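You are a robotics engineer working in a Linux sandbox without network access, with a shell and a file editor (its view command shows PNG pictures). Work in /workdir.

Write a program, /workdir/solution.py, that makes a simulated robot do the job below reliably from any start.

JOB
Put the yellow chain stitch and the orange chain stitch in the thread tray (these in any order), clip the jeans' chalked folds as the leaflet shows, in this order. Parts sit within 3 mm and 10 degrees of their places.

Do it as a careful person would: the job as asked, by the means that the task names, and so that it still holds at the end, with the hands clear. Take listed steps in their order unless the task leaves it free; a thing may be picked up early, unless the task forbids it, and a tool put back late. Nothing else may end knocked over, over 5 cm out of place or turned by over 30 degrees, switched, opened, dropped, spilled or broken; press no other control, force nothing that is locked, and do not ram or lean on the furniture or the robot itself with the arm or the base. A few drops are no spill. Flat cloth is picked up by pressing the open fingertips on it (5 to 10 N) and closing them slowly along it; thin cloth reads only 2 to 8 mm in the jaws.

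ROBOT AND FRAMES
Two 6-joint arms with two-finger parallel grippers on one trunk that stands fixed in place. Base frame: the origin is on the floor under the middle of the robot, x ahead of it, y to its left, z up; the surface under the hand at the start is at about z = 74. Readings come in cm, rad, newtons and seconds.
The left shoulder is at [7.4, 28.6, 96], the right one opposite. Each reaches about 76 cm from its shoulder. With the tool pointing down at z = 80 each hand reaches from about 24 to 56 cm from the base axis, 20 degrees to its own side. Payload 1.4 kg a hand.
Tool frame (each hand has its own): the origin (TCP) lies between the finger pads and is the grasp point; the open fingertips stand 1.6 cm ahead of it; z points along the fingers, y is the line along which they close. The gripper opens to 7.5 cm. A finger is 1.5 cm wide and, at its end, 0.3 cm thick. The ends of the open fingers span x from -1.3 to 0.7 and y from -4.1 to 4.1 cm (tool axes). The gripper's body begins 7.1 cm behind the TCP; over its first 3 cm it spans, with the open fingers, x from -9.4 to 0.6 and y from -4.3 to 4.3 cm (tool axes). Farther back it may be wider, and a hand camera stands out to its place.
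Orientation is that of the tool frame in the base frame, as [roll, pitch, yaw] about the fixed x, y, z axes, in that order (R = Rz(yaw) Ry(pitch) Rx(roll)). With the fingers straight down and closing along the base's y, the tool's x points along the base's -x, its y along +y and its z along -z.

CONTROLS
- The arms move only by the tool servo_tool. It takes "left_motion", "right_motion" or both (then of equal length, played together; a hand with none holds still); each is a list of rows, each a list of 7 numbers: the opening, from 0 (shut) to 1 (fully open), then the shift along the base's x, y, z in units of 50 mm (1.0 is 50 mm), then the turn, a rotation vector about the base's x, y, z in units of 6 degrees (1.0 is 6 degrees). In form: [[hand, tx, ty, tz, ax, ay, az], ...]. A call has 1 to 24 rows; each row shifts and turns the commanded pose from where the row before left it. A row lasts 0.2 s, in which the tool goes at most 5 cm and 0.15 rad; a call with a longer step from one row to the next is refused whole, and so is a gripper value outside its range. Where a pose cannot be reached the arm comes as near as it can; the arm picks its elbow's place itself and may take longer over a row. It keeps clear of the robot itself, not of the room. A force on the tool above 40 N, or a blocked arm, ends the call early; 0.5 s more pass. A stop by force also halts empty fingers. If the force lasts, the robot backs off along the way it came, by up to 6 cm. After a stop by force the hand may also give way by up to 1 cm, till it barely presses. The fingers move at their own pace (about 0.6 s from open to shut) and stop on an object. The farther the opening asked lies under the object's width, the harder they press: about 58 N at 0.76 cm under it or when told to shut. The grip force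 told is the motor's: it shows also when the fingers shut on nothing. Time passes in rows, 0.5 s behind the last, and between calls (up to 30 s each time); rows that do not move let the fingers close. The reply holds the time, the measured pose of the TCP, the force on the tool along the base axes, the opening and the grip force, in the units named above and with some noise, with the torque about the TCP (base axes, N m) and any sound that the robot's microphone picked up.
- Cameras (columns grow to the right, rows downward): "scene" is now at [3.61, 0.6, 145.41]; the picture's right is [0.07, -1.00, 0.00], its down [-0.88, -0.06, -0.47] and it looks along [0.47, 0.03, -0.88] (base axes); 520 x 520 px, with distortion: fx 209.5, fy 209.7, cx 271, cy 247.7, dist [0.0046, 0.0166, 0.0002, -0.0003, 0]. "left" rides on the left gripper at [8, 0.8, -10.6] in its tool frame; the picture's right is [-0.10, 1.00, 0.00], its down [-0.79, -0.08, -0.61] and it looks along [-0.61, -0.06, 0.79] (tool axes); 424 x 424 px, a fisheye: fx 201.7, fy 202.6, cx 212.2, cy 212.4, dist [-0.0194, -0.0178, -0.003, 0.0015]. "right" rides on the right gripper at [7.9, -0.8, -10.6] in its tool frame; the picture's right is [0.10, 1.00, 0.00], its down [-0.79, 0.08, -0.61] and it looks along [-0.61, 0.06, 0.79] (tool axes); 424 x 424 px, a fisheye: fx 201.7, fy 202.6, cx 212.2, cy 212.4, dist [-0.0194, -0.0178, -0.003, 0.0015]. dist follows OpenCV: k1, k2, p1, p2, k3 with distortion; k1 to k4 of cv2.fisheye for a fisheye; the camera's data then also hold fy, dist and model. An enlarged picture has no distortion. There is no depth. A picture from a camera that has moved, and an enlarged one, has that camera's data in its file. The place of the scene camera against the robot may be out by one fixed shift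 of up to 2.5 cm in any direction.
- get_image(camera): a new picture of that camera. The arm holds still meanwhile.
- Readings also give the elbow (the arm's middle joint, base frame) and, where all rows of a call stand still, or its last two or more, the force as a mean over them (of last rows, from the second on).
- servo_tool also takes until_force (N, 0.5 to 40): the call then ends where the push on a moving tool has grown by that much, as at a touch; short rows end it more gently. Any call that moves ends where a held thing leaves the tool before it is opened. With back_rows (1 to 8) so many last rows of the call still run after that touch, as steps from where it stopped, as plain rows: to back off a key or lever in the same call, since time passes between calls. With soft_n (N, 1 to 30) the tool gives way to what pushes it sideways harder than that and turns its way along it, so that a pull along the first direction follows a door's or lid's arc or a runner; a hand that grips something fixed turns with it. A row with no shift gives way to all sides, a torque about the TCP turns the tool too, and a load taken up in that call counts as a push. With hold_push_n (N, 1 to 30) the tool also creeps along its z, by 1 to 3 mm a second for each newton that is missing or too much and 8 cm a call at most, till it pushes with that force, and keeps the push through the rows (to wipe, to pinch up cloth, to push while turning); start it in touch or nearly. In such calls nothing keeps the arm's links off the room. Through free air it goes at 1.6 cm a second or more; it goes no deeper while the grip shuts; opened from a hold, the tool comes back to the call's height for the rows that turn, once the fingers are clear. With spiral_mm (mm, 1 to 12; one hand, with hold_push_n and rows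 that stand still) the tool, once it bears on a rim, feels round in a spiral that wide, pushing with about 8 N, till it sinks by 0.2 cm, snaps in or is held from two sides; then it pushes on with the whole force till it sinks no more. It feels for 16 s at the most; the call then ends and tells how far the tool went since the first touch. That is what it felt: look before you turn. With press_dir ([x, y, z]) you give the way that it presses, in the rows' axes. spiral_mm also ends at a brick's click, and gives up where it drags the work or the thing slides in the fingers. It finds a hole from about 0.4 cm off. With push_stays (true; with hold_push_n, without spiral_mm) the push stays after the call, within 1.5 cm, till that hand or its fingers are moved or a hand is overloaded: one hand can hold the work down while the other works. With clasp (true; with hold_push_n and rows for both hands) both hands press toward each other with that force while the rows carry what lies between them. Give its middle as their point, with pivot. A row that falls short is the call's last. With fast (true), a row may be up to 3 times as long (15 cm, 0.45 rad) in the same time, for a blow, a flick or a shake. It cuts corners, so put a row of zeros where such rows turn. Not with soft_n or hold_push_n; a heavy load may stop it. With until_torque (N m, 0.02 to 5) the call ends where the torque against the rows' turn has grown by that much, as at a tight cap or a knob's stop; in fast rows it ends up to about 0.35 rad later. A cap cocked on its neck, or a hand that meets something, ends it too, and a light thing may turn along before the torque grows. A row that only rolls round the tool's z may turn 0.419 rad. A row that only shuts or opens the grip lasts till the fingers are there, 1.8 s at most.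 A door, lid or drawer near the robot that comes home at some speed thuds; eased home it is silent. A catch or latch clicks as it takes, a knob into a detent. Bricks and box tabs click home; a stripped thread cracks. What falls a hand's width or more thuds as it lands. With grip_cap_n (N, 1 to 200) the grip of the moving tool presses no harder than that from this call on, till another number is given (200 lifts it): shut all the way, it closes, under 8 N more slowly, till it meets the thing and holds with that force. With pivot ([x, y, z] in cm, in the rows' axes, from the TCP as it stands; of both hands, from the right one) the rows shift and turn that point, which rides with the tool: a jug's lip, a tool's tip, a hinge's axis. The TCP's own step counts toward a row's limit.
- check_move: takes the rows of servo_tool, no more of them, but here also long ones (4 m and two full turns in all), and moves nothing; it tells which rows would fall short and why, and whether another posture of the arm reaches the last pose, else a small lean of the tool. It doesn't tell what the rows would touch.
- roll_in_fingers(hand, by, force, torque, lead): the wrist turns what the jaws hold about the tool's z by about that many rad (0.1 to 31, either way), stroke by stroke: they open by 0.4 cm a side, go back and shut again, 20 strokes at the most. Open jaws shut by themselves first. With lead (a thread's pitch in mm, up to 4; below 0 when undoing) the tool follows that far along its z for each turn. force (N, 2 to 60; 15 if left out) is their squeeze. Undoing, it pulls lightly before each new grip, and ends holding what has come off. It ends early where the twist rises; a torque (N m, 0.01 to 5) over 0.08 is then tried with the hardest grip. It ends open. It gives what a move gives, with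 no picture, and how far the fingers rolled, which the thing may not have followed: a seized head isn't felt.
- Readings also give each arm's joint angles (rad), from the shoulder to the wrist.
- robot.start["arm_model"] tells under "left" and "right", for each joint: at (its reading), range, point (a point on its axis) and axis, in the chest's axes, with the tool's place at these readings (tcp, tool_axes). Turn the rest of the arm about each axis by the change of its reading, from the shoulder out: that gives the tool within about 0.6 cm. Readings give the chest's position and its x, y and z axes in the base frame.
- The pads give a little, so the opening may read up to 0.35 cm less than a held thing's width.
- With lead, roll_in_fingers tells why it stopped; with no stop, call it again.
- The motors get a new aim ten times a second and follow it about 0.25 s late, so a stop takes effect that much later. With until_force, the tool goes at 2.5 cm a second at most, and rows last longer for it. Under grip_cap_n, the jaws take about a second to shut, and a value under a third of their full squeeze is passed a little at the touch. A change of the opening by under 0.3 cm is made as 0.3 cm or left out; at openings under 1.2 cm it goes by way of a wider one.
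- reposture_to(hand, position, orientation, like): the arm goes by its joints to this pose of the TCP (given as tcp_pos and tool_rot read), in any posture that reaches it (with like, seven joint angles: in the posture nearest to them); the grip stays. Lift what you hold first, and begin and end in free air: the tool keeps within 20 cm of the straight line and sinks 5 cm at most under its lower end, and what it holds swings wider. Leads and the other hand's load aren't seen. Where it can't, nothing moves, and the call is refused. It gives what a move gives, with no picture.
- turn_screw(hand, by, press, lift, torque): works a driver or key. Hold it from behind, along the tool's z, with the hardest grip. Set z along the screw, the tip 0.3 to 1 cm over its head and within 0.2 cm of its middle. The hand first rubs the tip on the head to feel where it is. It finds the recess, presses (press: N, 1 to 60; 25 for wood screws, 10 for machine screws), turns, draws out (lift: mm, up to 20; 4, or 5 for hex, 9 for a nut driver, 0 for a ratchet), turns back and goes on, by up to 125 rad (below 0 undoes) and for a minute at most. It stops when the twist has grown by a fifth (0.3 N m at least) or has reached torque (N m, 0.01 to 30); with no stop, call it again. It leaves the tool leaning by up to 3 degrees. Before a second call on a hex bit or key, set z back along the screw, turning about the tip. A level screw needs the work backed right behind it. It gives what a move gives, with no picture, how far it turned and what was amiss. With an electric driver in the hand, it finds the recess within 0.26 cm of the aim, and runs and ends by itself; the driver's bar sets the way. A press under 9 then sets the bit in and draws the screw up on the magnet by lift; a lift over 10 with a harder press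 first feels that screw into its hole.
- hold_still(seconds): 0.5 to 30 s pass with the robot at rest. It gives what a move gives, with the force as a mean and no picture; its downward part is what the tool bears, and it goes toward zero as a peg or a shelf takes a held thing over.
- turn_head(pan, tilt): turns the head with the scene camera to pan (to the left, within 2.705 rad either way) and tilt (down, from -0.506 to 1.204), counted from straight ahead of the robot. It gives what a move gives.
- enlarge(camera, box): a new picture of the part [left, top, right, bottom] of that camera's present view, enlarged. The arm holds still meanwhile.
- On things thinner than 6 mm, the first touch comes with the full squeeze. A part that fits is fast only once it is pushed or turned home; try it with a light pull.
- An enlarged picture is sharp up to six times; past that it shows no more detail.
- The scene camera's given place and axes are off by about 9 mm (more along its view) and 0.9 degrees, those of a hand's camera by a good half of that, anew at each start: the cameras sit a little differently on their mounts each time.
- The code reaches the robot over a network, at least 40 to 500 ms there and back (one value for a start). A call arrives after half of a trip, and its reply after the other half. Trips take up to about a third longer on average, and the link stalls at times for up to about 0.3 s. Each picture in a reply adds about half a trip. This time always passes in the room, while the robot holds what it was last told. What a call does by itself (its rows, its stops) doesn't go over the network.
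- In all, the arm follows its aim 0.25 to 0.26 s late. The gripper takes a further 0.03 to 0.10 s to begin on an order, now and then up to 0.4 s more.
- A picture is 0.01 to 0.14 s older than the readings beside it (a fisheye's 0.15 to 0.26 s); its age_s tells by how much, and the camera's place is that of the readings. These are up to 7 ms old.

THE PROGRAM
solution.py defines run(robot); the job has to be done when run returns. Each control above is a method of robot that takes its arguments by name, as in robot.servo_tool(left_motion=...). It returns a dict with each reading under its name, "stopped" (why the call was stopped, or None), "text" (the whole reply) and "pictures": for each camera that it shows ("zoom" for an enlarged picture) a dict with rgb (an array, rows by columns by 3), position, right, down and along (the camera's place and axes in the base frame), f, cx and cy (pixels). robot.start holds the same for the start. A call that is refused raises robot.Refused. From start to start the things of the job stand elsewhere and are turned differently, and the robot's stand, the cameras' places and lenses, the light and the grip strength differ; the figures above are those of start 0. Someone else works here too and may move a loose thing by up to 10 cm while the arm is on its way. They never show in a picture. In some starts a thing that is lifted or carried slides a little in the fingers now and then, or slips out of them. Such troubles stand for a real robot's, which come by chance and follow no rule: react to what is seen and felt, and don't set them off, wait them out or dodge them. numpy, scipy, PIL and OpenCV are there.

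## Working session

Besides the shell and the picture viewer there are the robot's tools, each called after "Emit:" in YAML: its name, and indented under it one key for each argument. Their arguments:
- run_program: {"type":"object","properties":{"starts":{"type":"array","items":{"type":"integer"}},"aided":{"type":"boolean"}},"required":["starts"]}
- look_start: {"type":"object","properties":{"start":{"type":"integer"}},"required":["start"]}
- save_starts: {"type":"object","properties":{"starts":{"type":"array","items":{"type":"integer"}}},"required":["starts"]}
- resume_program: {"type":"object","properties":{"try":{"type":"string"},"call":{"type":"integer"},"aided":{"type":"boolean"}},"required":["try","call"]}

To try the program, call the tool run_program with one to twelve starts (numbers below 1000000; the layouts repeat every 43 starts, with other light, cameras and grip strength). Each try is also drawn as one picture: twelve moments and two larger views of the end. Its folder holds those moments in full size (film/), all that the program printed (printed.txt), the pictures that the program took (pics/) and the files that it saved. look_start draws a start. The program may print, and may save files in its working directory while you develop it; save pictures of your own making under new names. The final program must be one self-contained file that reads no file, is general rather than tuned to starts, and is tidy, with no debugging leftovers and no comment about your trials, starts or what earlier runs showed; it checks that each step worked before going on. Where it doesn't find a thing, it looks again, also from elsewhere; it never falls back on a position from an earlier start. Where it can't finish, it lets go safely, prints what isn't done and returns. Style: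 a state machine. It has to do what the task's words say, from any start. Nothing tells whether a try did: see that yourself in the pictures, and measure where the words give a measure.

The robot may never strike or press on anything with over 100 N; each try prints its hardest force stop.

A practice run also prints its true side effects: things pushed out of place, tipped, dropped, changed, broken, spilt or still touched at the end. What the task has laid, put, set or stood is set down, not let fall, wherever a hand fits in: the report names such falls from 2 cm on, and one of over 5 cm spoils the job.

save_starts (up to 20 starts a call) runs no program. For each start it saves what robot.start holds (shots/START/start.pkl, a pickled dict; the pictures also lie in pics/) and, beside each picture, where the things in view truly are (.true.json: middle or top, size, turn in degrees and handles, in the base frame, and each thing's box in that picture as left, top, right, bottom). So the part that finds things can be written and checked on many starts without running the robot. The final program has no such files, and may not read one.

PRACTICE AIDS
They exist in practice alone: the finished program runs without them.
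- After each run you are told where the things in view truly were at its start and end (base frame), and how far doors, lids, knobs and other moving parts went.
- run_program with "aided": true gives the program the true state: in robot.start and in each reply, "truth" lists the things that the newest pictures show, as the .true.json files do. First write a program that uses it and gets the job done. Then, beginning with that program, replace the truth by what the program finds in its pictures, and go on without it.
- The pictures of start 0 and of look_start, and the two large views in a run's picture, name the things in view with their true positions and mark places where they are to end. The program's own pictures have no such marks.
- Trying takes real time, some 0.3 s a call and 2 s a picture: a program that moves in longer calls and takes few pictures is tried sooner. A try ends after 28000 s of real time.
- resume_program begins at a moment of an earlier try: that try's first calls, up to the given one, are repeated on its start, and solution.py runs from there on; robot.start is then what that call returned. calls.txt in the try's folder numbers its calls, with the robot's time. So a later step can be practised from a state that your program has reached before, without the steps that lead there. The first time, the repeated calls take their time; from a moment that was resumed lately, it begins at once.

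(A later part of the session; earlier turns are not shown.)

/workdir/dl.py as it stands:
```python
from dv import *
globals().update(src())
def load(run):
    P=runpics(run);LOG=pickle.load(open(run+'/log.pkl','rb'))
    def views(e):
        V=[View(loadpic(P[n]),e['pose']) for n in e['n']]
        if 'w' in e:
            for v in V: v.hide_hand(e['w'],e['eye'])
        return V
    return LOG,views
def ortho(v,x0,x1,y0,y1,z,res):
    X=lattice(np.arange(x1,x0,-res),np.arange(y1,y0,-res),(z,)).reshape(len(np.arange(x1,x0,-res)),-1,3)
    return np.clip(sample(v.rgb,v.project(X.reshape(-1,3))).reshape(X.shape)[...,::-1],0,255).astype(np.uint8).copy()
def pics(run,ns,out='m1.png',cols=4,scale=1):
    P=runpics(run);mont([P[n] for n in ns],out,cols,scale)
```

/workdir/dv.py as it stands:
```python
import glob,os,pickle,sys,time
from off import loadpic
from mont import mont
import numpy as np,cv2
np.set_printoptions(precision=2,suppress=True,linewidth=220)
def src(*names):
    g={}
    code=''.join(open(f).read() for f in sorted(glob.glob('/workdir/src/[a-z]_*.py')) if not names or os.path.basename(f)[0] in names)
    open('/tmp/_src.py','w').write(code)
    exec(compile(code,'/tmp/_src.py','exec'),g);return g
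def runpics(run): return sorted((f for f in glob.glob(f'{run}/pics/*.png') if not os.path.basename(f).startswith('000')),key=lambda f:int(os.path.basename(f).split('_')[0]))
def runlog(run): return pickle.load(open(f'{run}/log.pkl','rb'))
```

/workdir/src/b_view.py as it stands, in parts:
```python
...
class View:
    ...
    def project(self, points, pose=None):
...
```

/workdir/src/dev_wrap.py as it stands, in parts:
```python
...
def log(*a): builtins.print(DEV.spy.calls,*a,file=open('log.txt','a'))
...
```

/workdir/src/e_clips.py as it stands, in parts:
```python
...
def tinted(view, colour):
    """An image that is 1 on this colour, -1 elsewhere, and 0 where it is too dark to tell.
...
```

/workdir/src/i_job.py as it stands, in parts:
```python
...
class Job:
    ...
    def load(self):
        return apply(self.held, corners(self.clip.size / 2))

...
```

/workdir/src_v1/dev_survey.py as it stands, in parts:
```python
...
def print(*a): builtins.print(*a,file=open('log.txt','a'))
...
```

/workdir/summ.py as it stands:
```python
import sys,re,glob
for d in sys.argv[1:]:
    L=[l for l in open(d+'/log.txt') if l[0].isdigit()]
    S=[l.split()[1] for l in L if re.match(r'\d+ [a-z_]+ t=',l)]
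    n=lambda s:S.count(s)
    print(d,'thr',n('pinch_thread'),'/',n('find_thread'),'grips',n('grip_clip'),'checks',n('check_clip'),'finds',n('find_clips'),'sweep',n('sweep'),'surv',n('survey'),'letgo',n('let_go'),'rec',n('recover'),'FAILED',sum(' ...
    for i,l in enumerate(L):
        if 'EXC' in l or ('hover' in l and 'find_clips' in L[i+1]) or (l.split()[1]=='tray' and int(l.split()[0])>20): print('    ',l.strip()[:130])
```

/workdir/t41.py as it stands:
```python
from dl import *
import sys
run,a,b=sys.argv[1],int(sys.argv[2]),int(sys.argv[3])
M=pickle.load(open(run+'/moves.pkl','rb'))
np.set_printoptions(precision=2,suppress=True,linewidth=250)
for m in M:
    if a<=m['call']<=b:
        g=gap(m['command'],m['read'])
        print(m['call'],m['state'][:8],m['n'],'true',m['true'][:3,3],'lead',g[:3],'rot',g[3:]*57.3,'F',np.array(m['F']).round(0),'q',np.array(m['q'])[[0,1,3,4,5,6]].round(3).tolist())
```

Emit:
run_program:
  starts: [61,62,63,64,65,66,67,68,69,70,71,72]
  aided: true

```text
start 61: the program ran to its end; ended at 1548 s after 806 calls; force stops 0; side effects: none; picture: runs/031_start61/film.png
truly, at the start (base frame, cm): tray top [55.5, 31.0, 75.3], turned 0.0 degrees; red fold clip middle [45.5, -24.0, 77.2], turned 0.0 degrees; red fold clip middle [50.5, -24.0, 77.2], turned 0.0 degrees; red fold clip middle [55.5, -24.0, 77.2], turned 0.0 degrees; red fold clip middle [60.5, -24.0, 77.2], turned 0.0 degrees; red fold clip middle [65.5, -24.0, 77.2], turned 0.0 degrees; green dart clip middle [45.9, -27.0, 76.7], turned 125.0 degrees; green dart clip middle [54.5, -39.6, 75.8], turned -133.0 degrees; green dart clip middle [59.6, -37.9, 74.6], turned -5.0 degrees; green dart clip middle [47.9, -35.8, 76.7], turned 39.0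 degrees; jeans on the padded form middle [55.5, -0.5, 77.2], turned -90.0 degrees; unpicking board middle [55.5, 1.0, 75.0], turned -90.0 degrees; thread tray middle [55.5, 31.0, 76.0], turned 0.0 degrees
truly, at the end (base frame, cm): yellow chain stitch middle [55.4, 31.0, 75.4]; tray top [55.5, 31.0, 75.3], turned 0.0 degrees; orange chain stitch middle [55.0, 31.5, 75.4]; red fold clip middle [55.6, 0.5, 80.0], turned -90.0 degrees; red fold clip middle [55.6, 13.1, 80.0], turned 90.0 degrees; red fold clip middle [55.6, 8.8, 80.0], turned 90.0 degrees; red fold clip middle [55.6, 4.6, 80.0], turned 90.0 degrees; red fold clip middle [55.5, -3.8, 80.0], turned 91.0 degrees; green dart clip middle [63.4, 8.3, 79.5], turned -90.0 degrees; green dart clip middle [47.8, 13.1, 79.5], turned 90.0 degrees; green dart clip middle [59.6, -37.9, 74.6], turned -5.0 degrees; green dart clip middle [63.4, 13.2, 79.5], turned 89.0 degrees; thread tray middle [55.5, 31.0, 76.0], turned 0.0 degrees
Stopping: could not clip mark 9
Not done: no green clip sits right at the mark at x = -7.8, y = 7.3 cm.

start 62: the program ran to its end; ended at 852 s after 614 calls; force stops 0; side effects: none; picture: runs/031_start62/film.png
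truly, at the start (base frame, cm): yellow chain stitch middle [34.1, 6.1, 77.5]; tray top [35.5, 31.0, 75.3], turned 0.0 degrees; orange chain stitch middle [36.9, 6.1, 77.5]; red fold clip middle [25.5, -24.0, 77.2], turned 0.0 degrees; red fold clip middle [30.5, -24.0, 77.2], turned 0.0 degrees; red fold clip middle [35.5, -24.0, 77.2], turned 0.0 degrees; red fold clip middle [40.5, -24.0, 77.2], turned 0.0 degrees; red fold clip middle [45.5, -24.0, 77.2], turned 0.0 degrees; green dart clip middle [30.6, -42.8, 75.8], turned 137.0 degrees; green dart clip middle [21.6, -32.0, 76.7], turned -27.0 degrees; green dart clip middle [34.4, -27.9, 76.7], turned 138.0 degrees; green dart clip middle [40.5, -39.6, 75.8], turned -86.0 degrees; jeans on the padded form middle [35.5, -0.5, 77.2], turned -90.0 degrees; unpicking board middle [35.5, 1.0, 75.0], turned -90.0 degrees; thread tray middle [35.5, 31.0, 76.0], turned 0.0 degrees
truly, at the end (base frame, cm): yellow chain stitch middle [35.3, 32.3, 75.4]; tray top [35.5, 31.0, 75.3], turned 0.0 degrees; orange chain stitch middle [34.7, 31.0, 75.4]; red fold clip middle [35.5, -3.8, 80.0], turned 90.0 degrees; red fold clip middle [35.5, 0.5, 80.0], turned 90.0 degrees; red fold clip middle [35.5, 4.7, 80.0], turned 90.0 degrees; red fold clip middle [35.5, 8.8, 80.0], turned 90.0 degrees; red fold clip middle [35.5, 12.9, 80.0], turned 90.0 degrees; green dart clip middle [27.7, 13.1, 79.5], turned -90.0 degrees; green dart clip middle [21.6, -32.0, 76.7], turned -27.0 degrees; green dart clip middle [43.3, 13.3, 79.5], turned -89.0 degrees; green dart clip middle [43.3, 8.4, 79.5], turned 90.0 degrees; thread tray middle [35.5, 31.0, 76.0], turned 0.0 degrees; small blue jeans middle [59.9, 53.4, 77.0], its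 own corners (two of the hem, then the upper outer ends) [[59.2, 54.5, 74.2], [51.6, 53.7, 74.6], [49.6, 48.0, 75.6], [59.3, 59.3, 80.1]], the middle of its top edge [60.2, 52.1, 77.6], 22% lying open
Stopping: could not clip mark 9
Not done: no green clip sits right at the mark at x = -7.8, y = 7.3 cm.

start 63: the program ran to its end; ended at 991 s after 727 calls; force stops 0; side effects: none; picture: runs/031_start63/film.png
truly, at the start (base frame, cm): tray top [50.5, 36.0, 75.3], turned 0.0 degrees; red fold clip middle [40.5, -19.0, 77.2], turned 0.0 degrees; red fold clip middle [45.5, -19.0, 77.2], turned 0.0 degrees; red fold clip middle [50.5, -19.0, 77.2], turned 0.0 degrees; red fold clip middle [55.5, -19.0, 77.2], turned 0.0 degrees; red fold clip middle [60.5, -19.0, 77.2], turned 0.0 degrees; green dart clip middle [56.0, -33.4, 74.6], turned 121.0 degrees; green dart clip middle [57.9, -37.6, 75.8], turned -43.0 degrees; green dart clip middle [62.4, -21.9, 76.7], turned -83.0 degrees; green dart clip middle [43.8, -29.9, 76.7], turned -91.0 degrees; jeans on the padded form middle [50.5, 4.5, 77.2], turned -90.0 degrees; unpicking board middle [50.5, 6.0, 75.0], turned -90.0 degrees; thread tray middle [50.5, 36.0, 76.0], turned 0.0 degrees
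truly, at the end (base frame, cm): yellow chain stitch middle [49.9, 35.5, 75.4]; tray top [50.5, 36.0, 75.3], turned 0.0 degrees; orange chain stitch middle [49.6, 36.2, 75.4]; red fold clip middle [50.5, 18.0, 80.0], turned -90.0 degrees; red fold clip middle [50.5, 13.9, 80.0], turned 90.0 degrees; red fold clip middle [50.5, 9.6, 80.0], turned 90.0 degrees; red fold clip middle [50.5, 5.5, 80.0], turned 90.0 degrees; red fold clip middle [50.5, 1.3, 80.0], turned 90.0 degrees; green dart clip middle [42.8, 13.3, 79.5], turned 90.0 degrees; green dart clip middle [58.4, 13.3, 79.5], turned 90.0 degrees; green dart clip middle [42.8, 18.2, 79.5], turned -90.0 degrees; green dart clip middle [58.3, 18.3, 79.5], turned -90.0 degrees; thread tray middle [50.5, 36.0, 76.0], turned 0.0 degrees

start 64: the program ran to its end; ended at 902 s after 566 calls; force stops 0; side effects: none; picture: runs/031_start64/film.png
truly, at the start (base frame, cm): yellow chain stitch middle [44.1, 11.1, 77.5]; tray top [45.5, 36.0, 75.3], turned 0.0 degrees; red fold clip middle [35.5, -19.0, 77.2], turned 0.0 degrees; red fold clip middle [40.5, -19.0, 77.2], turned 0.0 degrees; red fold clip middle [45.5, -19.0, 77.2], turned 0.0 degrees; red fold clip middle [50.5, -19.0, 77.2], turned 0.0 degrees; red fold clip middle [55.5, -19.0, 77.2], turned 0.0 degrees; green dart clip middle [44.8, -29.7, 76.7], turned 170.0 degrees; green dart clip middle [55.7, -29.9, 76.7], turned 113.0 degrees; green dart clip middle [32.3, -24.7, 76.7], turned 148.0 degrees; green dart clip middle [52.6, -35.0, 75.8], turned 81.0 degrees; jeans on the padded form middle [45.5, 4.5, 77.2], turned -90.0 degrees; unpicking board middle [45.5, 6.0, 75.0], turned -90.0 degrees; thread tray middle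 [45.5, 36.0, 76.0], turned 0.0 degrees
truly, at the end (base frame, cm): yellow chain stitch middle [44.2, 38.2, 75.4]; tray top [45.5, 36.0, 75.3], turned 0.0 degrees; orange chain stitch middle [45.3, 34.9, 75.4]; red fold clip middle [45.5, 18.0, 80.0], turned -91.0 degrees; red fold clip middle [45.5, 5.5, 80.0], turned 90.0 degrees; red fold clip middle [45.5, 9.7, 80.0], turned 90.0 degrees; red fold clip middle [45.5, 14.0, 80.0], turned 90.0 degrees; red fold clip middle [45.5, 1.3, 80.0], turned 90.0 degrees; green dart clip middle [53.3, 18.3, 79.5], turned -90.0 degrees; green dart clip middle [37.7, 18.3, 79.5], turned -90.0 degrees; green dart clip middle [37.7, 13.5, 79.5], turned -90.0 degrees; green dart clip middle [53.3, 13.3, 79.5], turned -90.0 degrees; thread tray middle [45.5, 36.0, 76.0], turned 0.0 degrees

start 65: the program ran to its end; ended at 1083 s after 734 calls; force stops 0; side effects: none; picture: runs/031_start65/film.png
truly, at the start (base frame, cm): tray top [50.5, 36.0, 75.3], turned 0.0 degrees; red fold clip middle [40.5, -19.0, 77.2], turned 0.0 degrees; red fold clip middle [45.5, -19.0, 77.2], turned 0.0 degrees; red fold clip middle [50.5, -19.0, 77.2], turned 0.0 degrees; red fold clip middle [55.5, -19.0, 77.2], turned 0.0 degrees; red fold clip middle [60.5, -19.0, 77.2], turned 0.0 degrees; green dart clip middle [53.8, -28.1, 76.7], turned -89.0 degrees; green dart clip middle [40.6, -33.9, 74.6], turned 167.0 degrees; green dart clip middle [62.6, -30.2, 76.7], turned -25.0 degrees; green dart clip middle [50.7, -24.7, 76.7], turned -87.0 degrees; jeans on the padded form middle [50.5, 4.5, 77.2], turned -90.0 degrees; unpicking board middle [50.5, 6.0, 75.0], turned -90.0 degrees; thread tray middle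 [50.5, 36.0, 76.0], turned 0.0 degrees
truly, at the end (base frame, cm): yellow chain stitch middle [48.7, 38.2, 75.4]; tray top [50.5, 36.0, 75.3], turned 0.0 degrees; orange chain stitch middle [50.9, 35.9, 75.4]; red fold clip middle [50.5, 18.0, 80.0], turned -89.0 degrees; red fold clip middle [50.6, 13.8, 80.0], turned 90.0 degrees; red fold clip middle [50.6, 9.5, 80.0], turned -90.0 degrees; red fold clip middle [50.5, 5.5, 80.0], turned 90.0 degrees; red fold clip middle [50.5, 1.2, 80.0], turned 90.0 degrees; green dart clip middle [58.4, 13.3, 79.5], turned -90.0 degrees; green dart clip middle [42.8, 13.3, 79.5], turned -90.0 degrees; green dart clip middle [42.8, 18.2, 79.5], turned 90.0 degrees; green dart clip middle [58.4, 18.2, 79.5], turned -90.0 degrees; thread tray middle [50.5, 36.0, 76.0], turned 0.0 degrees

start 66: the program ran to its end; ended at 1460 s after 1205 calls; force stops 0; side effects: none; picture: runs/031_start66/film.png
truly, at the start (base frame, cm): yellow chain stitch middle [34.1, 6.1, 77.5]; tray top [35.5, 31.0, 75.3], turned 0.0 degrees; orange chain stitch middle [36.9, 6.1, 77.5]; red fold clip middle [25.5, -24.0, 77.2], turned 0.0 degrees; red fold clip middle [30.5, -24.0, 77.2], turned 0.0 degrees; red fold clip middle [35.5, -24.0, 77.2], turned 0.0 degrees; red fold clip middle [40.5, -24.0, 77.2], turned 0.0 degrees; red fold clip middle [45.5, -24.0, 77.2], turned 0.0 degrees; green dart clip middle [34.1, -37.5, 75.8], turned 175.0 degrees; green dart clip middle [40.3, -32.5, 76.7], turned 173.0 degrees; green dart clip middle [47.8, -34.5, 76.7], turned 121.0 degrees; green dart clip middle [28.4, -38.4, 75.8], turned -125.0 degrees; jeans on the padded form middle [35.5, -0.5, 77.2], turned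 -90.0 degrees; unpicking board middle [35.5, 1.0, 75.0], turned -90.0 degrees; thread tray middle [35.5, 31.0, 76.0], turned 0.0 degrees
truly, at the end (base frame, cm): yellow chain stitch middle [30.1, 32.0, 75.4]; tray top [35.5, 31.0, 75.3], turned 0.0 degrees; orange chain stitch middle [35.2, 32.5, 75.4]; red fold clip middle [35.3, -3.9, 80.0], turned 91.0 degrees; red fold clip middle [35.3, 0.4, 80.0], turned 91.0 degrees; red fold clip middle [35.2, 4.4, 80.0], turned 91.0 degrees; red fold clip middle [35.1, 8.8, 80.0], turned 91.0 degrees; red fold clip middle [35.0, 12.7, 80.0], turned 91.0 degrees; green dart clip middle [27.2, 12.8, 79.5], turned -89.0 degrees; green dart clip middle [43.7, 8.3, 79.2], turned -89.0 degrees; green dart clip middle [42.8, 13.3, 79.5], turned -89.0 degrees; green dart clip middle [27.3, 8.4, 79.5], turned 90.0 degrees; jeans on the padded form middle [35.2, -0.7, 77.2], turned -89.0 degrees; unpicking board middle [35.5, 1.0, 75.0], turned -90.0 degrees; thread tray middle [35.5, 31.0, 76.0], turned 0.0 degrees; taking-in leaflet middle [70.3, -2.9, 87.3], turned -90.0 degrees
Not done: no green clip sits right at the mark at x = 7.8, y = 7.3 cm.
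Not done: no green clip sits right at the mark at x = -7.8, y = 12.2 cm.
Not done: no green clip sits right at the mark at x = -7.8, y = 7.3 cm.

start 67: the program ran to its end; ended at 803 s after 559 calls; force stops 0; side effects: none; picture: runs/031_start67/film.png
truly, at the start (base frame, cm): tray top [45.5, 21.0, 75.3], turned 0.0 degrees; red fold clip middle [35.5, -34.0, 77.2], turned 0.0 degrees; red fold clip middle [40.5, -34.0, 77.2], turned 0.0 degrees; red fold clip middle [45.5, -34.0, 77.2], turned 0.0 degrees; red fold clip middle [50.5, -34.0, 77.2], turned 0.0 degrees; red fold clip middle [55.5, -34.0, 77.2], turned 0.0 degrees; green dart clip middle [30.7, -34.2, 76.7], turned 50.0 degrees; green dart clip middle [32.2, -42.1, 76.7], turned 12.0 degrees; green dart clip middle [54.9, -51.2, 75.8], turned -137.0 degrees; green dart clip middle [38.9, -36.6, 76.7], turned -155.0 degrees; jeans on the padded form middle [45.5, -10.5, 77.2], turned -90.0 degrees; unpicking board middle [45.5, -9.0, 75.0], turned -90.0 degrees; thread tray middle [45.5, 21.0, 76.0], turned 0.0 degrees
truly, at the end (base frame, cm): yellow chain stitch middle [46.6, 22.9, 75.4]; tray top [45.5, 21.0, 75.3], turned 0.0 degrees; orange chain stitch middle [43.7, 19.2, 75.4]; red fold clip middle [45.5, -9.5, 80.0], turned 90.0 degrees; red fold clip middle [45.5, -13.7, 80.0], turned 90.0 degrees; red fold clip middle [45.5, 3.0, 80.0], turned 90.0 degrees; red fold clip middle [45.5, -1.1, 80.0], turned 90.0 degrees; red fold clip middle [45.5, -5.3, 80.0], turned 90.0 degrees; green dart clip middle [53.4, -1.6, 79.5], turned -90.0 degrees; green dart clip middle [53.4, 3.4, 79.5], turned 90.0 degrees; green dart clip middle [37.8, -1.5, 79.5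], turned -90.0 degrees; green dart clip middle [37.8, 3.2, 79.5], turned -90.0 degrees; thread tray middle [45.5, 21.0, 76.0], turned 0.0 degrees; jeans on the padded form middle [45.5, -10.5, 77.2], turned -90.0 degrees

start 68: the program ran to its end; ended at 950 s after 597 calls; force stops 0; side effects: none; picture: runs/031_start68/film.png
truly, at the start (base frame, cm): yellow chain stitch middle [34.1, 16.1, 77.5]; tray top [35.5, 41.0, 75.3], turned 0.0 degrees; orange chain stitch middle [36.9, 16.1, 77.5]; red fold clip middle [25.5, -14.0, 77.2], turned 0.0 degrees; red fold clip middle [30.5, -14.0, 77.2], turned 0.0 degrees; red fold clip middle [35.5, -14.0, 77.2], turned 0.0 degrees; red fold clip middle [40.5, -14.0, 77.2], turned 0.0 degrees; red fold clip middle [45.5, -14.0, 77.2], turned 0.0 degrees; green dart clip middle [30.2, -27.4, 75.8], turned 13.0 degrees; green dart clip middle [36.9, -20.4, 76.7], turned -46.0 degrees; green dart clip middle [21.5, -18.8, 76.7], turned 126.0 degrees; green dart clip middle [47.1, -25.7, 76.7], turned 49.0 degrees; jeans on the padded form middle [35.5, 9.5, 77.2], turned -90.0 degrees; unpicking board middle [35.5, 11.0, 75.0], turned -90.0 degrees; thread tray middle [35.5, 41.0, 76.0], turned 0.0 degrees; taking-in leaflet middle [69.3, 4.8, 87.3], turned -99.0 degrees
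truly, at the end (base frame, cm): yellow chain stitch middle [34.2, 43.1, 75.4]; tray top [35.5, 41.0, 75.3], turned 0.0 degrees; orange chain stitch middle [35.2, 40.1, 75.4]; red fold clip middle [35.5, 23.1, 80.0], turned -90.0 degrees; red fold clip middle [35.5, 18.8, 80.0], turned -90.0 degrees; red fold clip middle [35.5, 6.3, 80.0], turned 90.0 degrees; red fold clip middle [35.5, 10.3, 80.0], turned 90.0 degrees; red fold clip middle [35.5, 14.6, 80.0], turned 90.0 degrees; green dart clip middle [27.7, 18.4, 79.5], turned 91.0 degrees; green dart clip middle [43.3, 18.3, 79.5], turned -90.0 degrees; green dart clip middle [43.3, 23.2, 79.5], turned 90.0 degrees; green dart clip middle [27.7, 23.1, 79.5], turned 90.0 degrees; thread tray middle [35.5, 41.0, 76.0], turned 0.0 degrees; jeans on the padded form middle [35.5, 9.5, 77.2], turned -90.0 degrees; unpicking board middle [35.5, 11.0, 75.0], turned -90.0 degrees; small blue jeans middle [59.9, 63.4, 77.0], its own corners (two of the hem, then the upper outer ends) [[59.2, 64.5, 74.2], [51.5, 63.7, 74.6], [49.6, 58.0, 75.6], [59.3, 69.3, 80.1]], the middle of its top edge [60.2, 62.2, 77.6], 22% lying open

start 69: the program ran to its end; ended at 643 s after 487 calls; force stops 0; side effects: none; picture: runs/031_start69/film.png
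truly, at the start (base frame, cm): yellow chain stitch middle [39.1, -3.9, 77.5]; tray top [40.5, 21.0, 75.3], turned 0.0 degrees; red fold clip middle [30.5, -34.0, 77.2], turned 0.0 degrees; red fold clip middle [35.5, -34.0, 77.2], turned 0.0 degrees; red fold clip middle [40.5, -34.0, 77.2], turned 0.0 degrees; red fold clip middle [45.5, -34.0, 77.2], turned 0.0 degrees; red fold clip middle [50.5, -34.0, 77.2], turned 0.0 degrees; green dart clip middle [30.3, -39.0, 76.7], turned 151.0 degrees; green dart clip middle [52.6, -38.4, 76.7], turned -146.0 degrees; green dart clip middle [49.9, -45.5, 76.7], turned -23.0 degrees; green dart clip middle [53.0, -52.5, 75.8], turned -5.0 degrees; jeans on the padded form middle [40.5, -10.5, 77.2], turned -90.0 degrees; unpicking board middle [40.5, -9.0, 75.0], turned -90.0 degrees; thread tray middle [40.5, 21.0, 76.0], turned 0.0 degrees
truly, at the end (base frame, cm): yellow chain stitch middle [39.7, 23.5, 75.4]; tray top [40.5, 21.0, 75.3], turned 0.0 degrees; orange chain stitch middle [40.8, 20.8, 75.4]; red fold clip middle [40.5, -13.7, 80.0], turned 90.0 degrees; red fold clip middle [40.5, -9.5, 80.0], turned 90.0 degrees; red fold clip middle [40.5, -5.3, 80.0], turned 90.0 degrees; red fold clip middle [40.5, 3.1, 80.0], turned 90.0 degrees; red fold clip middle [40.5, -1.1, 80.0], turned 90.0 degrees; green dart clip middle [32.7, -1.7, 79.5], turned -90.0 degrees; green dart clip middle [48.3, -1.6, 79.5], turned -90.0 degrees; green dart clip middle [48.3, 3.2, 79.5], turned 90.0 degrees; green dart clip middle [32.7, 3.3, 79.5], turned 91.0 degrees; thread tray middle [40.5, 21.0, 76.0], turned 0.0 degrees; jeans on the padded form middle [40.5, -10.5, 77.2], turned -90.0 degrees; small blue jeans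 middle [64.9, 43.4, 77.0], its own corners (two of the hem, then the upper outer ends) [[64.2, 44.5, 74.2], [56.6, 43.7, 74.6], [54.6, 38.0, 75.6], [64.3, 49.3, 80.1]], the middle of its top edge [65.2, 42.1, 77.6], 22% lying open; unpicking board middle [40.5, -9.0, 75.0], turned -90.0 degrees

start 70: the program ran to its end; ended at 727 s after 527 calls; force stops 0; side effects: none; picture: runs/031_start70/film.png
truly, at the start (base frame, cm): yellow chain stitch middle [39.1, 1.1, 77.5]; tray top [40.5, 26.0, 75.3], turned 0.0 degrees; red fold clip middle [30.5, -29.0, 77.2], turned 0.0 degrees; red fold clip middle [35.5, -29.0, 77.2], turned 0.0 degrees; red fold clip middle [40.5, -29.0, 77.2], turned 0.0 degrees; red fold clip middle [45.5, -29.0, 77.2], turned 0.0 degrees; red fold clip middle [50.5, -29.0, 77.2], turned 0.0 degrees; green dart clip middle [44.5, -50.0, 75.8], turned 157.0 degrees; green dart clip middle [35.4, -45.4, 75.8], turned -171.0 degrees; green dart clip middle [30.9, -31.9, 76.7], turned -175.0 degrees; green dart clip middle [40.9, -46.1, 75.8], turned -113.0 degrees; jeans on the padded form middle [40.5, -5.5, 77.2], turned -90.0 degrees; unpicking board middle [40.5, -4.0, 75.0], turned -90.0 degrees; thread tray middle [40.5, 26.0, 76.0], turned 0.0 degrees
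truly, at the end (base frame, cm): yellow chain stitch middle [41.0, 28.1, 75.4]; tray top [40.5, 26.0, 75.3], turned 0.0 degrees; orange chain stitch middle [39.9, 27.2, 75.4]; red fold clip middle [40.5, -8.7, 80.0], turned 90.0 degrees; red fold clip middle [40.5, -4.5, 80.0], turned 90.0 degrees; red fold clip middle [40.5, -0.3, 80.0], turned 90.0 degrees; red fold clip middle [40.5, 8.2, 80.0], turned 90.0 degrees; red fold clip middle [40.5, 3.9, 80.0], turned 90.0 degrees; green dart clip middle [48.3, 8.3, 79.5], turned -89.0 degrees; green dart clip middle [32.7, 8.1, 79.5], turned -90.0 degrees; green dart clip middle [32.7, 3.5, 79.5], turned -90.0 degrees; green dart clip middle [48.3, 3.4, 79.5], turned -90.0 degrees; thread tray middle [40.5, 26.0, 76.0], turned 0.0 degrees; small blue jeans middle [64.9, 48.4, 77.0], its own corners (two of the hem, then the upper outer ends) [[64.2, 49.5, 74.2], [56.6, 48.7, 74.6], [54.6, 43.0, 75.6], [64.3, 54.3, 80.1]], the middle of its top edge [65.2, 47.1, 77.6], 22% lying open

start 71: the program ran to its end; ended at 731 s after 551 calls; force stops 0; side effects: none; picture: runs/031_start71/film.png
truly, at the start (base frame, cm): tray top [50.5, 21.0, 75.3], turned 0.0 degrees; red fold clip middle [40.5, -34.0, 77.2], turned 0.0 degrees; red fold clip middle [45.5, -34.0, 77.2], turned 0.0 degrees; red fold clip middle [50.5, -34.0, 77.2], turned 0.0 degrees; red fold clip middle [55.5, -34.0, 77.2], turned 0.0 degrees; red fold clip middle [60.5, -34.0, 77.2], turned 0.0 degrees; green dart clip middle [40.0, -47.7, 74.6], turned -73.0 degrees; green dart clip middle [43.5, -38.0, 76.7], turned 77.0 degrees; green dart clip middle [57.5, -52.1, 75.8], turned -163.0 degrees; green dart clip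 middle [54.4, -39.1, 76.7], turned -175.0 degrees; jeans on the padded form middle [50.5, -10.5, 77.2], turned -90.0 degrees; unpicking board middle [50.5, -9.0, 75.0], turned -90.0 degrees; thread tray middle [50.5, 21.0, 76.0], turned 0.0 degrees
truly, at the end (base frame, cm): yellow chain stitch middle [51.0, 23.4, 75.4]; tray top [50.5, 21.0, 75.3], turned 0.0 degrees; orange chain stitch middle [49.4, 22.6, 75.4]; red fold clip middle [50.5, -5.3, 80.0], turned 90.0 degrees; red fold clip middle [50.5, -1.1, 80.0], turned 89.0 degrees; red fold clip middle [50.5, 3.1, 80.0], turned 89.0 degrees; red fold clip middle [50.5, -9.6, 80.0], turned 90.0 degrees; red fold clip middle [50.5, -13.7, 80.0], turned 90.0 degrees; green dart clip middle [42.7, -1.6, 79.5], turned -90.0 degrees; green dart clip middle [58.3, 3.3, 79.5], turned -90.0 degrees; green dart clip middle [42.8, 3.3, 79.5], turned -90.0 degrees; green dart clip middle [58.3, -1.6, 79.5], turned -90.0 degrees; thread tray middle [50.5, 21.0, 76.0], turned 0.0 degrees

start 72: the program ran to its end; ended at 928 s after 507 calls; force stops 0; side effects: none; picture: runs/031_start72/film.png
truly, at the start (base frame, cm): yellow chain stitch middle [39.1, 6.1, 77.5]; tray top [40.5, 31.0, 75.3], turned 0.0 degrees; orange chain stitch middle [41.9, 6.1, 77.5]; red fold clip middle [30.5, -24.0, 77.2], turned 0.0 degrees; red fold clip middle [35.5, -24.0, 77.2], turned 0.0 degrees; red fold clip middle [40.5, -24.0, 77.2], turned 0.0 degrees; red fold clip middle [45.5, -24.0, 77.2], turned 0.0 degrees; red fold clip middle [50.5, -24.0, 77.2], turned 0.0 degrees; green dart clip middle [39.4, -43.9, 75.8], turned -111.0 degrees; green dart clip middle [52.7, -27.0, 76.7], turned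 -64.0 degrees; green dart clip middle [45.6, -41.5, 75.8], turned 165.0 degrees; green dart clip middle [26.2, -30.3, 76.7], turned -31.0 degrees; jeans on the padded form middle [40.5, -0.5, 77.2], turned -90.0 degrees; unpicking board middle [40.5, 1.0, 75.0], turned -90.0 degrees; thread tray middle [40.5, 31.0, 76.0], turned 0.0 degrees
truly, at the end (base frame, cm): yellow chain stitch middle [40.6, 31.9, 75.4]; tray top [40.5, 31.0, 75.3], turned 0.0 degrees; orange chain stitch middle [41.5, 30.7, 75.4]; red fold clip middle [40.5, -3.7, 80.0], turned 90.0 degrees; red fold clip middle [40.5, 0.5, 80.0], turned 90.0 degrees; red fold clip middle [40.5, 4.7, 80.0], turned 90.0 degrees; red fold clip middle [40.5, 8.9, 80.0], turned 90.0 degrees; red fold clip middle [40.5, 13.1, 80.0], turned 89.0 degrees; green dart clip middle [32.7, 13.3, 79.5], turned -90.0 degrees; green dart clip middle [48.3, 8.4, 79.5], turned 90.0 degrees; green dart clip middle [48.3, 13.2, 79.5], turned -90.0 degrees; green dart clip middle [32.7, 8.4, 79.5], turned 90.0 degrees; thread tray middle [40.5, 31.0, 76.0], turned 0.0 degrees
```

```bash
cd /workdir && python summ.py runs/031_start* | cut -c1-150 | grep -v "could not" | head -50; for s in 61 62; do echo == $s; grep -v "look \|held\|overview\|shift" runs/031_start$s/log.txt | grep -A12 "placed 8" | head -13| cut -c1-170; done
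```

```text
runs/031_start61 thr 2 / 5 grips 15 checks 15 finds 13 sweep 0 surv 1 letgo 0 rec 0 FAILED 0 trays 2 806 END t=1548 cpu 223
runs/031_start62 thr 2 / 5 grips 10 checks 10 finds 13 sweep 0 surv 1 letgo 12 rec 12 FAILED 3 trays 2 614 END t=851 cpu 85
     529   EXC Blocked('the hand stayed behind')
     536   EXC Blocked('the hand stayed behind')
     543   EXC Blocked('the hand stayed behind')
     550   EXC Blocked('the hand stayed behind')
     557   EXC Blocked('the hand stayed behind')
     564   EXC Blocked('the hand stayed behind')
     571   EXC Blocked('the hand stayed behind')
     578   EXC Blocked('the hand stayed behind')
     586   EXC Blocked('the hand stayed behind')
     594   EXC Blocked('the hand stayed behind')
     602   EXC Blocked('the hand stayed behind')
     609   EXC Blocked('the hand stayed behind')
runs/031_start63 thr 2 / 5 grips 16 checks 16 finds 1 sweep 0 surv 1 letgo 0 rec 0 FAILED 2 trays 0 727 END t=989 cpu 127
runs/031_start64 thr 2 / 5 grips 11 checks 11 finds 1 sweep 0 surv 1 letgo 0 rec 0 FAILED 1 trays 2 566 END t=899 cpu 80
runs/031_start65 thr 2 / 5 grips 15 checks 15 finds 2 sweep 0 surv 1 letgo 0 rec 0 FAILED 0 trays 0 734 END t=1081 cpu 116
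     653   hover green [ -9.83 -39.58  74.55] L-103w m-0.83 TRUE [-16.1 -44.1  74.6] yaw 169 tilt 90
runs/031_start66 thr 2 / 5 grips 23 checks 23 finds 9 sweep 4 surv 1 letgo 0 rec 0 FAILED 5 trays 2 1205 END t=1460 cpu 140
runs/031_start67 thr 2 / 5 grips 11 checks 11 finds 1 sweep 0 surv 1 letgo 0 rec 0 FAILED 2 trays 2 559 END t=800 cpu 57
runs/031_start68 thr 2 / 5 grips 12 checks 12 finds 1 sweep 0 surv 1 letgo 0 rec 0 FAILED 2 trays 2 597 END t=947 cpu 57
runs/031_start69 thr 2 / 5 grips 9 checks 9 finds 1 sweep 0 surv 1 letgo 0 rec 0 FAILED 1 trays 2 487 END t=642 cpu 52
runs/031_start70 thr 2 / 5 grips 11 checks 10 finds 2 sweep 0 surv 1 letgo 1 rec 1 FAILED 4 trays 0 527 END t=725 cpu 61
     221   EXC Blocked('stopped in row 5 (right hand): the held thing left the tool; the commanded pose is now the measured one')
runs/031_start71 thr 2 / 5 grips 11 checks 11 finds 1 sweep 0 surv 1 letgo 0 rec 0 FAILED 0 trays 2 551 END t=730 cpu 70
runs/031_start72 thr 2 / 5 grips 10 checks 10 finds 1 sweep 0 surv 1 letgo 0 rec 0 FAILED 1 trays 0 507 END t=922 cpu 66
== 61
706   CHECK green [-7.71 12.2  79.48] S-91/1 m0.93 placed 8 TRUE [-7.7 12.1 79.5] yaw 90 tilt 0
706 choose_clip t=1282
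706   grasp left [  4.93 -38.77  74.55] h121 t-0 w 1.1 cost inf cpu 3.5
706 find_clips t=1282
709   unseen green [  4.15 -38.77  74.55] L-96w m0.88 TRUE [  4.1 -38.9  74.6] yaw -5 tilt 90
709 inspect_clips t=1282
714   best 1 green [  4.08 -38.8   74.55] L-96w m0.92 TRUE [  4.1 -38.9  74.6] yaw -5 tilt 90
714 inspect_clips t=1301
714 choose_clip t=1301
714   grasp left [  4.92 -38.81  74.55] h120 t-0 w 1.1 cost inf cpu 3.5
714 find_clips t=1301
718   unseen green [  4.15 -38.78  74.55] L-95w m0.87 TRUE [  4.1 -38.9  74.6] yaw -5 tilt 90
718 inspect_clips t=1311
== 62
527   CHECK green [-7.71 12.2  79.51] S-89/1 m0.95 placed 8 TRUE [-7.8 12.1 79.5] yaw -90 tilt 0
527 choose_clip t=720
527   grasp right [-14.1  -33.06  78.45] h-29 t12 w 1.1 cost 2.5 cpu 0.1
527 reach_clip t=720
528    !! None ["right hand out of reach, approached as far as the arm can: row 10 (row 10: the arm would meet the robot's body; short by 1.8 cm and 0.0 rad)"]
529   EXC Blocked('the hand stayed behind')
529 recover t=725
529 let_go t=725
530 find_clips t=727
534 inspect_clips t=729
534 choose_clip t=729
534   grasp right [-14.1  -33.06  78.45] h-29 t12 w 1.1 cost 2.5 cpu 0.1
534 reach_clip t=729
```

```bash
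cd /workdir && python - <<'EOF'
import pickle,glob,numpy as np
L=pickle.load(open('runs/031_start66/log.pkl','rb'));seq=[]
for e in L:
    for t in e.get('truth') or []:
        if 'padded' in t['name'] and 'yaw' in t:
            k=(tuple(t['centre']),t['yaw'])
            if not seq or k!=seq[-1][2]: seq.append((e.get('call'),e.get('state'),k))
print(seq)
EOF
grep -v "look \|overview\|shift\|unseen\|best" runs/031_start66/log.txt | grep "CHECK\|back_off\|EXC\|strands\|grip 0 -> 0\.\|let_go" | head -40 | cut -c1-150
```

```text
[(13, 'survey', ((35.5, -0.5, 77.2), -90.0)), (714, 'feed_clip', ((35.2, -0.7, 77.2), -89.0)), (733, 'check_clip', ((35.3, -0.7, 77.2), -89.0)), (932, 'feed_clip', ((35.2, -0.7, 77.2), -89.0))]
54   strands n61 out61 [-3.4 11.3 75.2]..[-1.  16.5 78.4] n56 out56 [ 1.  11.3 75.2]..[ 3.3 16.5 78.4]
60   grip 0 -> 0.0 [-3.04 16.27 77.23] h-87 t30
75   strands n31 out0 [-10.7  29.1  75.4]..[-6.6 30.2 75.4] n44 out0 [-7.2 24.8 75.4]..[-4.1 30.  77.1] n56 out56 [ 1.  11.3 75.2]..[ 3.3 16.5 78.4]
82   grip 0 -> 0.0 [ 3.14 16.32 77.15] h-95 t30
97   strands n49 out0 [-11.   28.9  75.4]..[-6.6 30.2 75.4] n43 out0 [-7.1 24.8 75.4]..[-4.1 29.9 77.1]
103   strands n279 out0 [-10.9  25.3  75.4]..[11.4 35.2 77.1]
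109   strands n116 out0 [-11.   28.8  75.4]..[-2.  34.6 75.9] n157 out0 [-7.2 24.6 75.4]..[11.4 34.8 77.1]
178   CHECK red [ 0.03 12.22 79.95] S90/4 m0.92 placed 0 TRUE [ 0.  12.2 80. ] yaw 90 tilt 0
215   CHECK red [ 0.04 11.96 80.05] S90/2 m0.97 placed 1 TRUE [ 0.  11.9 80. ] yaw 90 tilt 0
253   CHECK red [ 0.05  7.93 79.98] S89/1 m0.98 placed 2 TRUE [ 0.  8. 80.] yaw 90 tilt 0
292   CHECK red [ 0.06  3.73 80.01] S89/1 m0.99 placed 2 TRUE [ 0.   3.8 80. ] yaw 90 tilt 0
328   CHECK red [ 0.04  3.53 80.01] S90/0 m0.99 placed 3 TRUE [ 0.   3.5 80. ] yaw 90 tilt 0
363   CHECK red [ 0.04 -0.5  80.05] S88/1 m0.99 placed 4 TRUE [ 0.  -0.5 80. ] yaw 90 tilt 0
401   CHECK red [ 0.04 -4.76 80.02] S89/0 m0.99 placed 5 TRUE [ 0.  -4.8 80. ] yaw 90 tilt 0
436   CHECK green [ 7.85 12.32 79.44] S-92/2 m0.90 placed 6 TRUE [ 7.8 12.3 79.5] yaw -90 tilt 0
470   CHECK green [ 7.85  7.41 79.43] S91/1 m0.95 placed 7 TRUE [ 7.8  7.4 79.5] yaw -90 tilt 0
511   CHECK green [-7.74 12.41 79.5 ] S90/2 m0.93 placed 7 TRUE [-7.8 12.4 79.5] yaw -89 tilt 0
544   CHECK green [-7.71 12.15 79.55] S91/1 m0.97 placed 8 TRUE [-7.8 12.1 79.5] yaw -90 tilt 0
581   CHECK green [-7.76  7.39 79.44] S-90/2 m0.74 placed 9 TRUE [-7.8  7.4 79.5] yaw 90 tilt 0
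626   CHECK green [-7.71  7.24 79.45] S92/2 m0.71 placed 9 TRUE [-7.8  7.2 79.5] yaw 90 tilt 0
694   CHECK green [-7.69  7.3  79.48] S92/1 m0.71 placed 9 TRUE [-7.8  7.3 79.5] yaw 90 tilt 0
738   CHECK green [-8.05  7.4  79.36] S91/1 m0.74 placed 9 TRUE [-8.2  7.3 79.5] yaw 89 tilt 0
773 back_off t=988
784 back_off t=998
816   CHECK green [ 8.31  7.36 79.51] S92/1 m0.75 placed 6 TRUE [ 8.4  7.4 79.5] yaw -88 tilt 0
839 back_off t=1055
871   CHECK green [ 8.28  7.29 79.54] S93/1 m0.74 placed 6 TRUE [ 8.4  7.3 79.5] yaw -87 tilt 0
912   CHECK green [ 8.09  7.29 79.5 ] S92/1 m0.69 placed 6 TRUE [ 8.2  7.3 79.5] yaw -90 tilt 0
939 back_off t=1167
949 back_off t=1176
978   CHECK green [ 8.17  7.31 79.52] S92/1 m0.70 placed 6 TRUE [ 8.2  7.3 79.5] yaw -88 tilt 0
1001 back_off t=1230
1011 back_off t=1239
1040   CHECK green [ 8.31  7.3  79.51] S92/1 m0.75 placed 6 TRUE [ 8.4  7.3 79.5] yaw -88 tilt 0
1057 back_off t=1288
1088   CHECK green [ 8.17  7.29 79.52] S92/1 m0.70 placed 6 TRUE [ 8.2  7.3 79.5] yaw -88 tilt 0
1108 back_off t=1341
1118 back_off t=1350
1146   CHECK green [ 8.24  7.28 79.52] S93/1 m0.74 placed 6 TRUE [ 8.3  7.3 79.5] yaw -87 tilt 0
1192   CHECK green [ 7.76  7.34 79.42] S92/11 m0.47 placed 6 TRUE [ 8.2  7.3 79.2] yaw -89 tilt 56
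```

```bash
cd /workdir && grep -v "shift" runs/031_start66/log.txt | awk '$1>=570 && $1<=600' | cut -c1-150; python - <<'EOF'
from dl import *
LOG,views=load('runs/031_start66')
E=[e for e in LOG if 574<=e['call']<=585]
out=[]
for e in E:
    print(e['call'],e['state'],e['n'])
    v=views(e)[1]
    c=v.project([(-7.8,7.3,79.5)])[0].astype(int)
    out.append(cv2.resize(v.rgb[...,::-1].astype(np.uint8),(520,520)))
    t=tinted(v,'green');out.append(cv2.resize(np.dstack([np.uint8((t+1)*127)]*3),(520,520)))
cv2.imwrite('m1.png',np.hstack(out[:4]))
EOF
```

```text
571 release_clip t=746
572   grip 2.5 -> 2.45 [-7.75  7.4  80.87] h90 t7
573 check_clip t=749
576   look right pics [215, 216] OK pred [ 0.01 -0.01 -0.02 -0.05 -0.03  0.  ] tries 1
581   overview [217, 218, 219]
581   CHECK green [-7.76  7.39 79.44] S-90/2 m0.74 placed 9 TRUE [-7.8  7.4 79.5] yaw 90 tilt 0
581 choose_clip t=759
581   grasp right [ -7.09 -39.37  77.55] h-128 t6 w 1.1 cost 2.5 cpu 0.0
581 final_check t=759
584   overview [220, 221, 222]
584 find_clips t=759
587   overview [223, 224, 225]
587   unseen green [-7.73  7.44 79.5 ] S99/0 m0.52 TRUE [-7.8  7.4 79.5] yaw 90 tilt 0
587 inspect_clips t=759
591   look left pics [226, 227] OK pred [ 0.08 -0.05 -0.02  0.13 -0.08  0.11] tries 1
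591   best 1 green [-7.74  7.36 79.5 ] S87/0 m0.82 TRUE [-7.8  7.4 79.5] yaw 90 tilt 0
591   best 4 green [-7.68  7.45 79.51] S88/6 m0.77 TRUE [-7.8  7.4 79.5] yaw 90 tilt 0
591 inspect_clips t=770
591 choose_clip t=770
591   grasp left [-7.8   7.45 81.26] h-93 t8 w 1.1 cost 2.1 cpu 0.1
591 reach_clip t=770
596   look left pics [228, 229] OK pred [-0.   -0.    0.01  0.2   0.01  0.07] tries 1
596   hover green [-7.66  7.57 79.51] S94/6 m0.86 TRUE [-7.8  7.4 79.5] yaw 90 tilt 0
596 grip_clip t=782
598   grip 0 -> 1.06 [-7.86  7.48 81.24] h-93 t8
598 carry_clip t=786
599   goal green [-7.8  7.3 79.5] S90/0 m1.00
599 feed_clip t=788
576 check_clip [215, 216]
581 check_clip [217, 218, 219]
584 final_check [220, 221, 222]
```

View /workdir/m1.png

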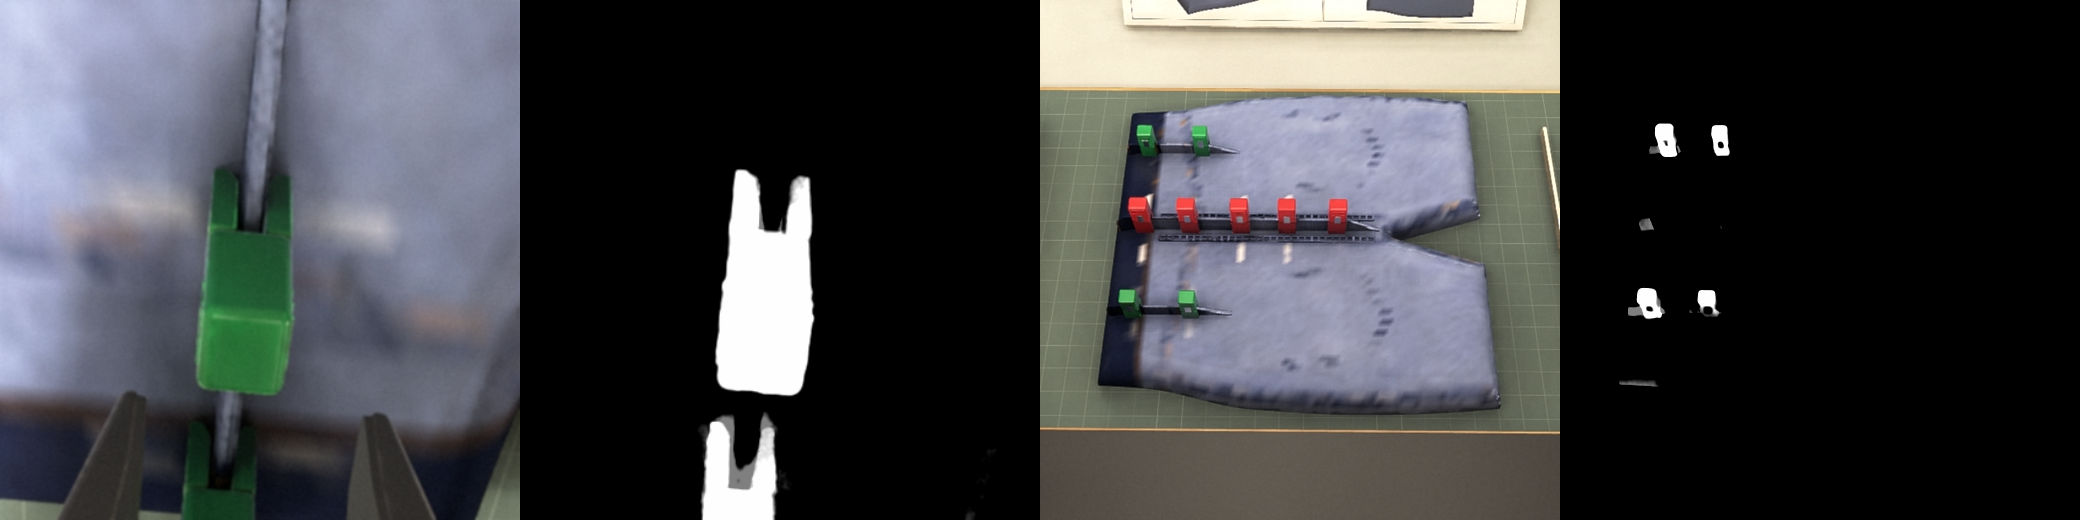

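```bash
cd /workdir && grep -v "shift\|overview" runs/031_start66/log.txt | awk '$1>=698 && $1<=716' | cut -c1-170; python t41.py runs/031_start66 703 716 | cut -c1-130; grep -v "shift\|overview" runs/024_start12/log.txt | awk '$1>=425 && $1<=476' | grep -v " look \|nudge\|settle\|play" | cut -c1-150 | tail -22
```

```text
700   unseen green [-7.73  7.29 79.5 ] S99/0 m0.48 TRUE [-7.8  7.3 79.5] yaw 90 tilt 0
700 inspect_clips t=895
704   look left pics [282, 283] OK pred [ 0.03  0.05  0.07 -0.03  0.    0.09] tries 1
704   best 1 green [-7.74  7.3  79.5 ] S98/0 m0.77 TRUE [-7.8  7.3 79.5] yaw 90 tilt 0
704   best 4 green [-7.74  7.29 79.5 ] S97/0 m0.62 TRUE [-7.8  7.3 79.5] yaw 90 tilt 0
704 inspect_clips t=906
704 choose_clip t=906
704   grasp left [-7.73  7.2  81.25] h-82 t-0 w 1.1 cost 2.1 cpu 0.1
704 reach_clip t=906
708   look left pics [284, 285] OK pred [ 0.01 -0.01 -0.06  0.05 -0.    0.1 ] tries 1
708   hover green [-7.72  7.31 79.5 ] S91/0 m0.94 TRUE [-7.8  7.3 79.5] yaw 90 tilt 0
708 grip_clip t=912
710   grip 0 -> 1.1 [-7.69  7.26 81.23] h-83 t-0
710 carry_clip t=916
711   goal green [-7.8  7.3 79.5] S90/0 m1.00
711 feed_clip t=918
714   look left pics [286, 287] FAILED pred [0. 0. 0. 0. 0. 0.] tries 7
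715   held [-0.02  0.    1.67] change [ 0.   -0.06  0.06 -0.35 -0.    0.  ] green [-7.85  7.17 81.48] S90/0 m0.26 TRUE [-7.9  7.2 81.5] yaw 89 tilt 3
705 reach_cl 10 true [-7.79  7.24 84.73] lead [ 0.06 -0.04  0.02] rot [ 0.02  0.04 -0.05] F [-1.  1. -1.] q [0.845, 0.431, 1.85, 0
706 reach_cl 0 true [-7.79  7.24 84.73] lead [0. 0. 0.] rot [0. 0. 0.] F [-1.  2. -1.] q [0.845, 0.431, 1.85, 0.916, 1.578, -0.628
709 grip_cli 7 true [-7.73  7.11 81.33] lead [ 0.    0.09 -0.08] rot [ 0.04  0.05 -0.01] F [-0. -0.  1.] q [0.848, 0.497, 1.902, 0
710 grip_cli 2 true [-7.69  7.26 81.23] lead [-0.04 -0.05  0.02] rot [-0.24 -0.03  0.67] F [ 1. -0.  1.] q [0.846, 0.501, 1.902, 0
711 carry_cl 9 true [-7.84  7.18 83.14] lead [ 0.04  0.07 -0.12] rot [-0.04 -0.19 -0.12] F [ 0. -0.  0.] q [0.862, 0.452, 1.888, 0
712 feed_cli 0 true [-7.84  7.18 83.14] lead [0. 0. 0.] rot [0. 0. 0.] F [0. 0. 0.] q [0.862, 0.452, 1.888, 0.862, 1.578, -0.749]
716 feed_cli 2 true [-7.78  7.24 83.13] lead [-0.02  0.05  0.01] rot [ 0.21 -0.09  0.12] F [1. 0. 0.] q [0.859, 0.452, 1.89, 0.86,
428   held [ 0.65 -0.    1.94] change [ 0.   -0.03 -0.09  0.18  0.    0.  ] red [ 0.01 -4.85 80.43] S90/1 m0.95 TRUE [ 0.  -4.8 80.6] yaw 90 tilt 0
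432 release_clip t=656
433   grip 2.5 -> 2.47 [ 0.04 -5.35 81.77] h90 t37
434 check_clip t=660
442   CHECK red [ 0.05 -4.73 79.97] S91/0 m0.96 placed 5 TRUE [ 0.1 -4.7 80. ] yaw 90 tilt 0
442 choose_clip t=670
442   grasp left [ -9.97 -28.55  78.35] h-61 t30 w 1.3 cost 4.2 cpu 0.2
442 reach_clip t=670
447   hover green [ -9.68 -28.91  76.7 ] S29/0 m0.93 TRUE [ -9.7 -29.   76.7] yaw 29 tilt 0
447 grip_clip t=682
450   grip 0 -> 1.25 [-10.   -28.57  78.11] h-62 t30
450 carry_clip t=688
452   goal green [ 7.8 12.2 79.5] S90/0 m1.00
452 feed_clip t=696
456   held [0.27 0.   1.37] change [ 0.01 -0.    0.09  0.02  1.92  0.01] green [ 7.59 11.96 81.1 ] S89/2 m0.99 TRUE [ 7.7 12.  81. ] yaw 89 tilt 0
461 set_clip t=703
465   held [-0.1   0.    1.31] change [ 0.26  0.    0.26  0.01 -2.75  0.02] green [ 8.57 12.21 80.25] S90/6 m0.55 TRUE [ 8.5 12.2 80. ] yaw 90 tilt 5
469 release_clip t=710
470   grip 2.7 -> 2.76 [ 4.69 12.46 80.8 ] h0 t27
471 check_clip t=713
```

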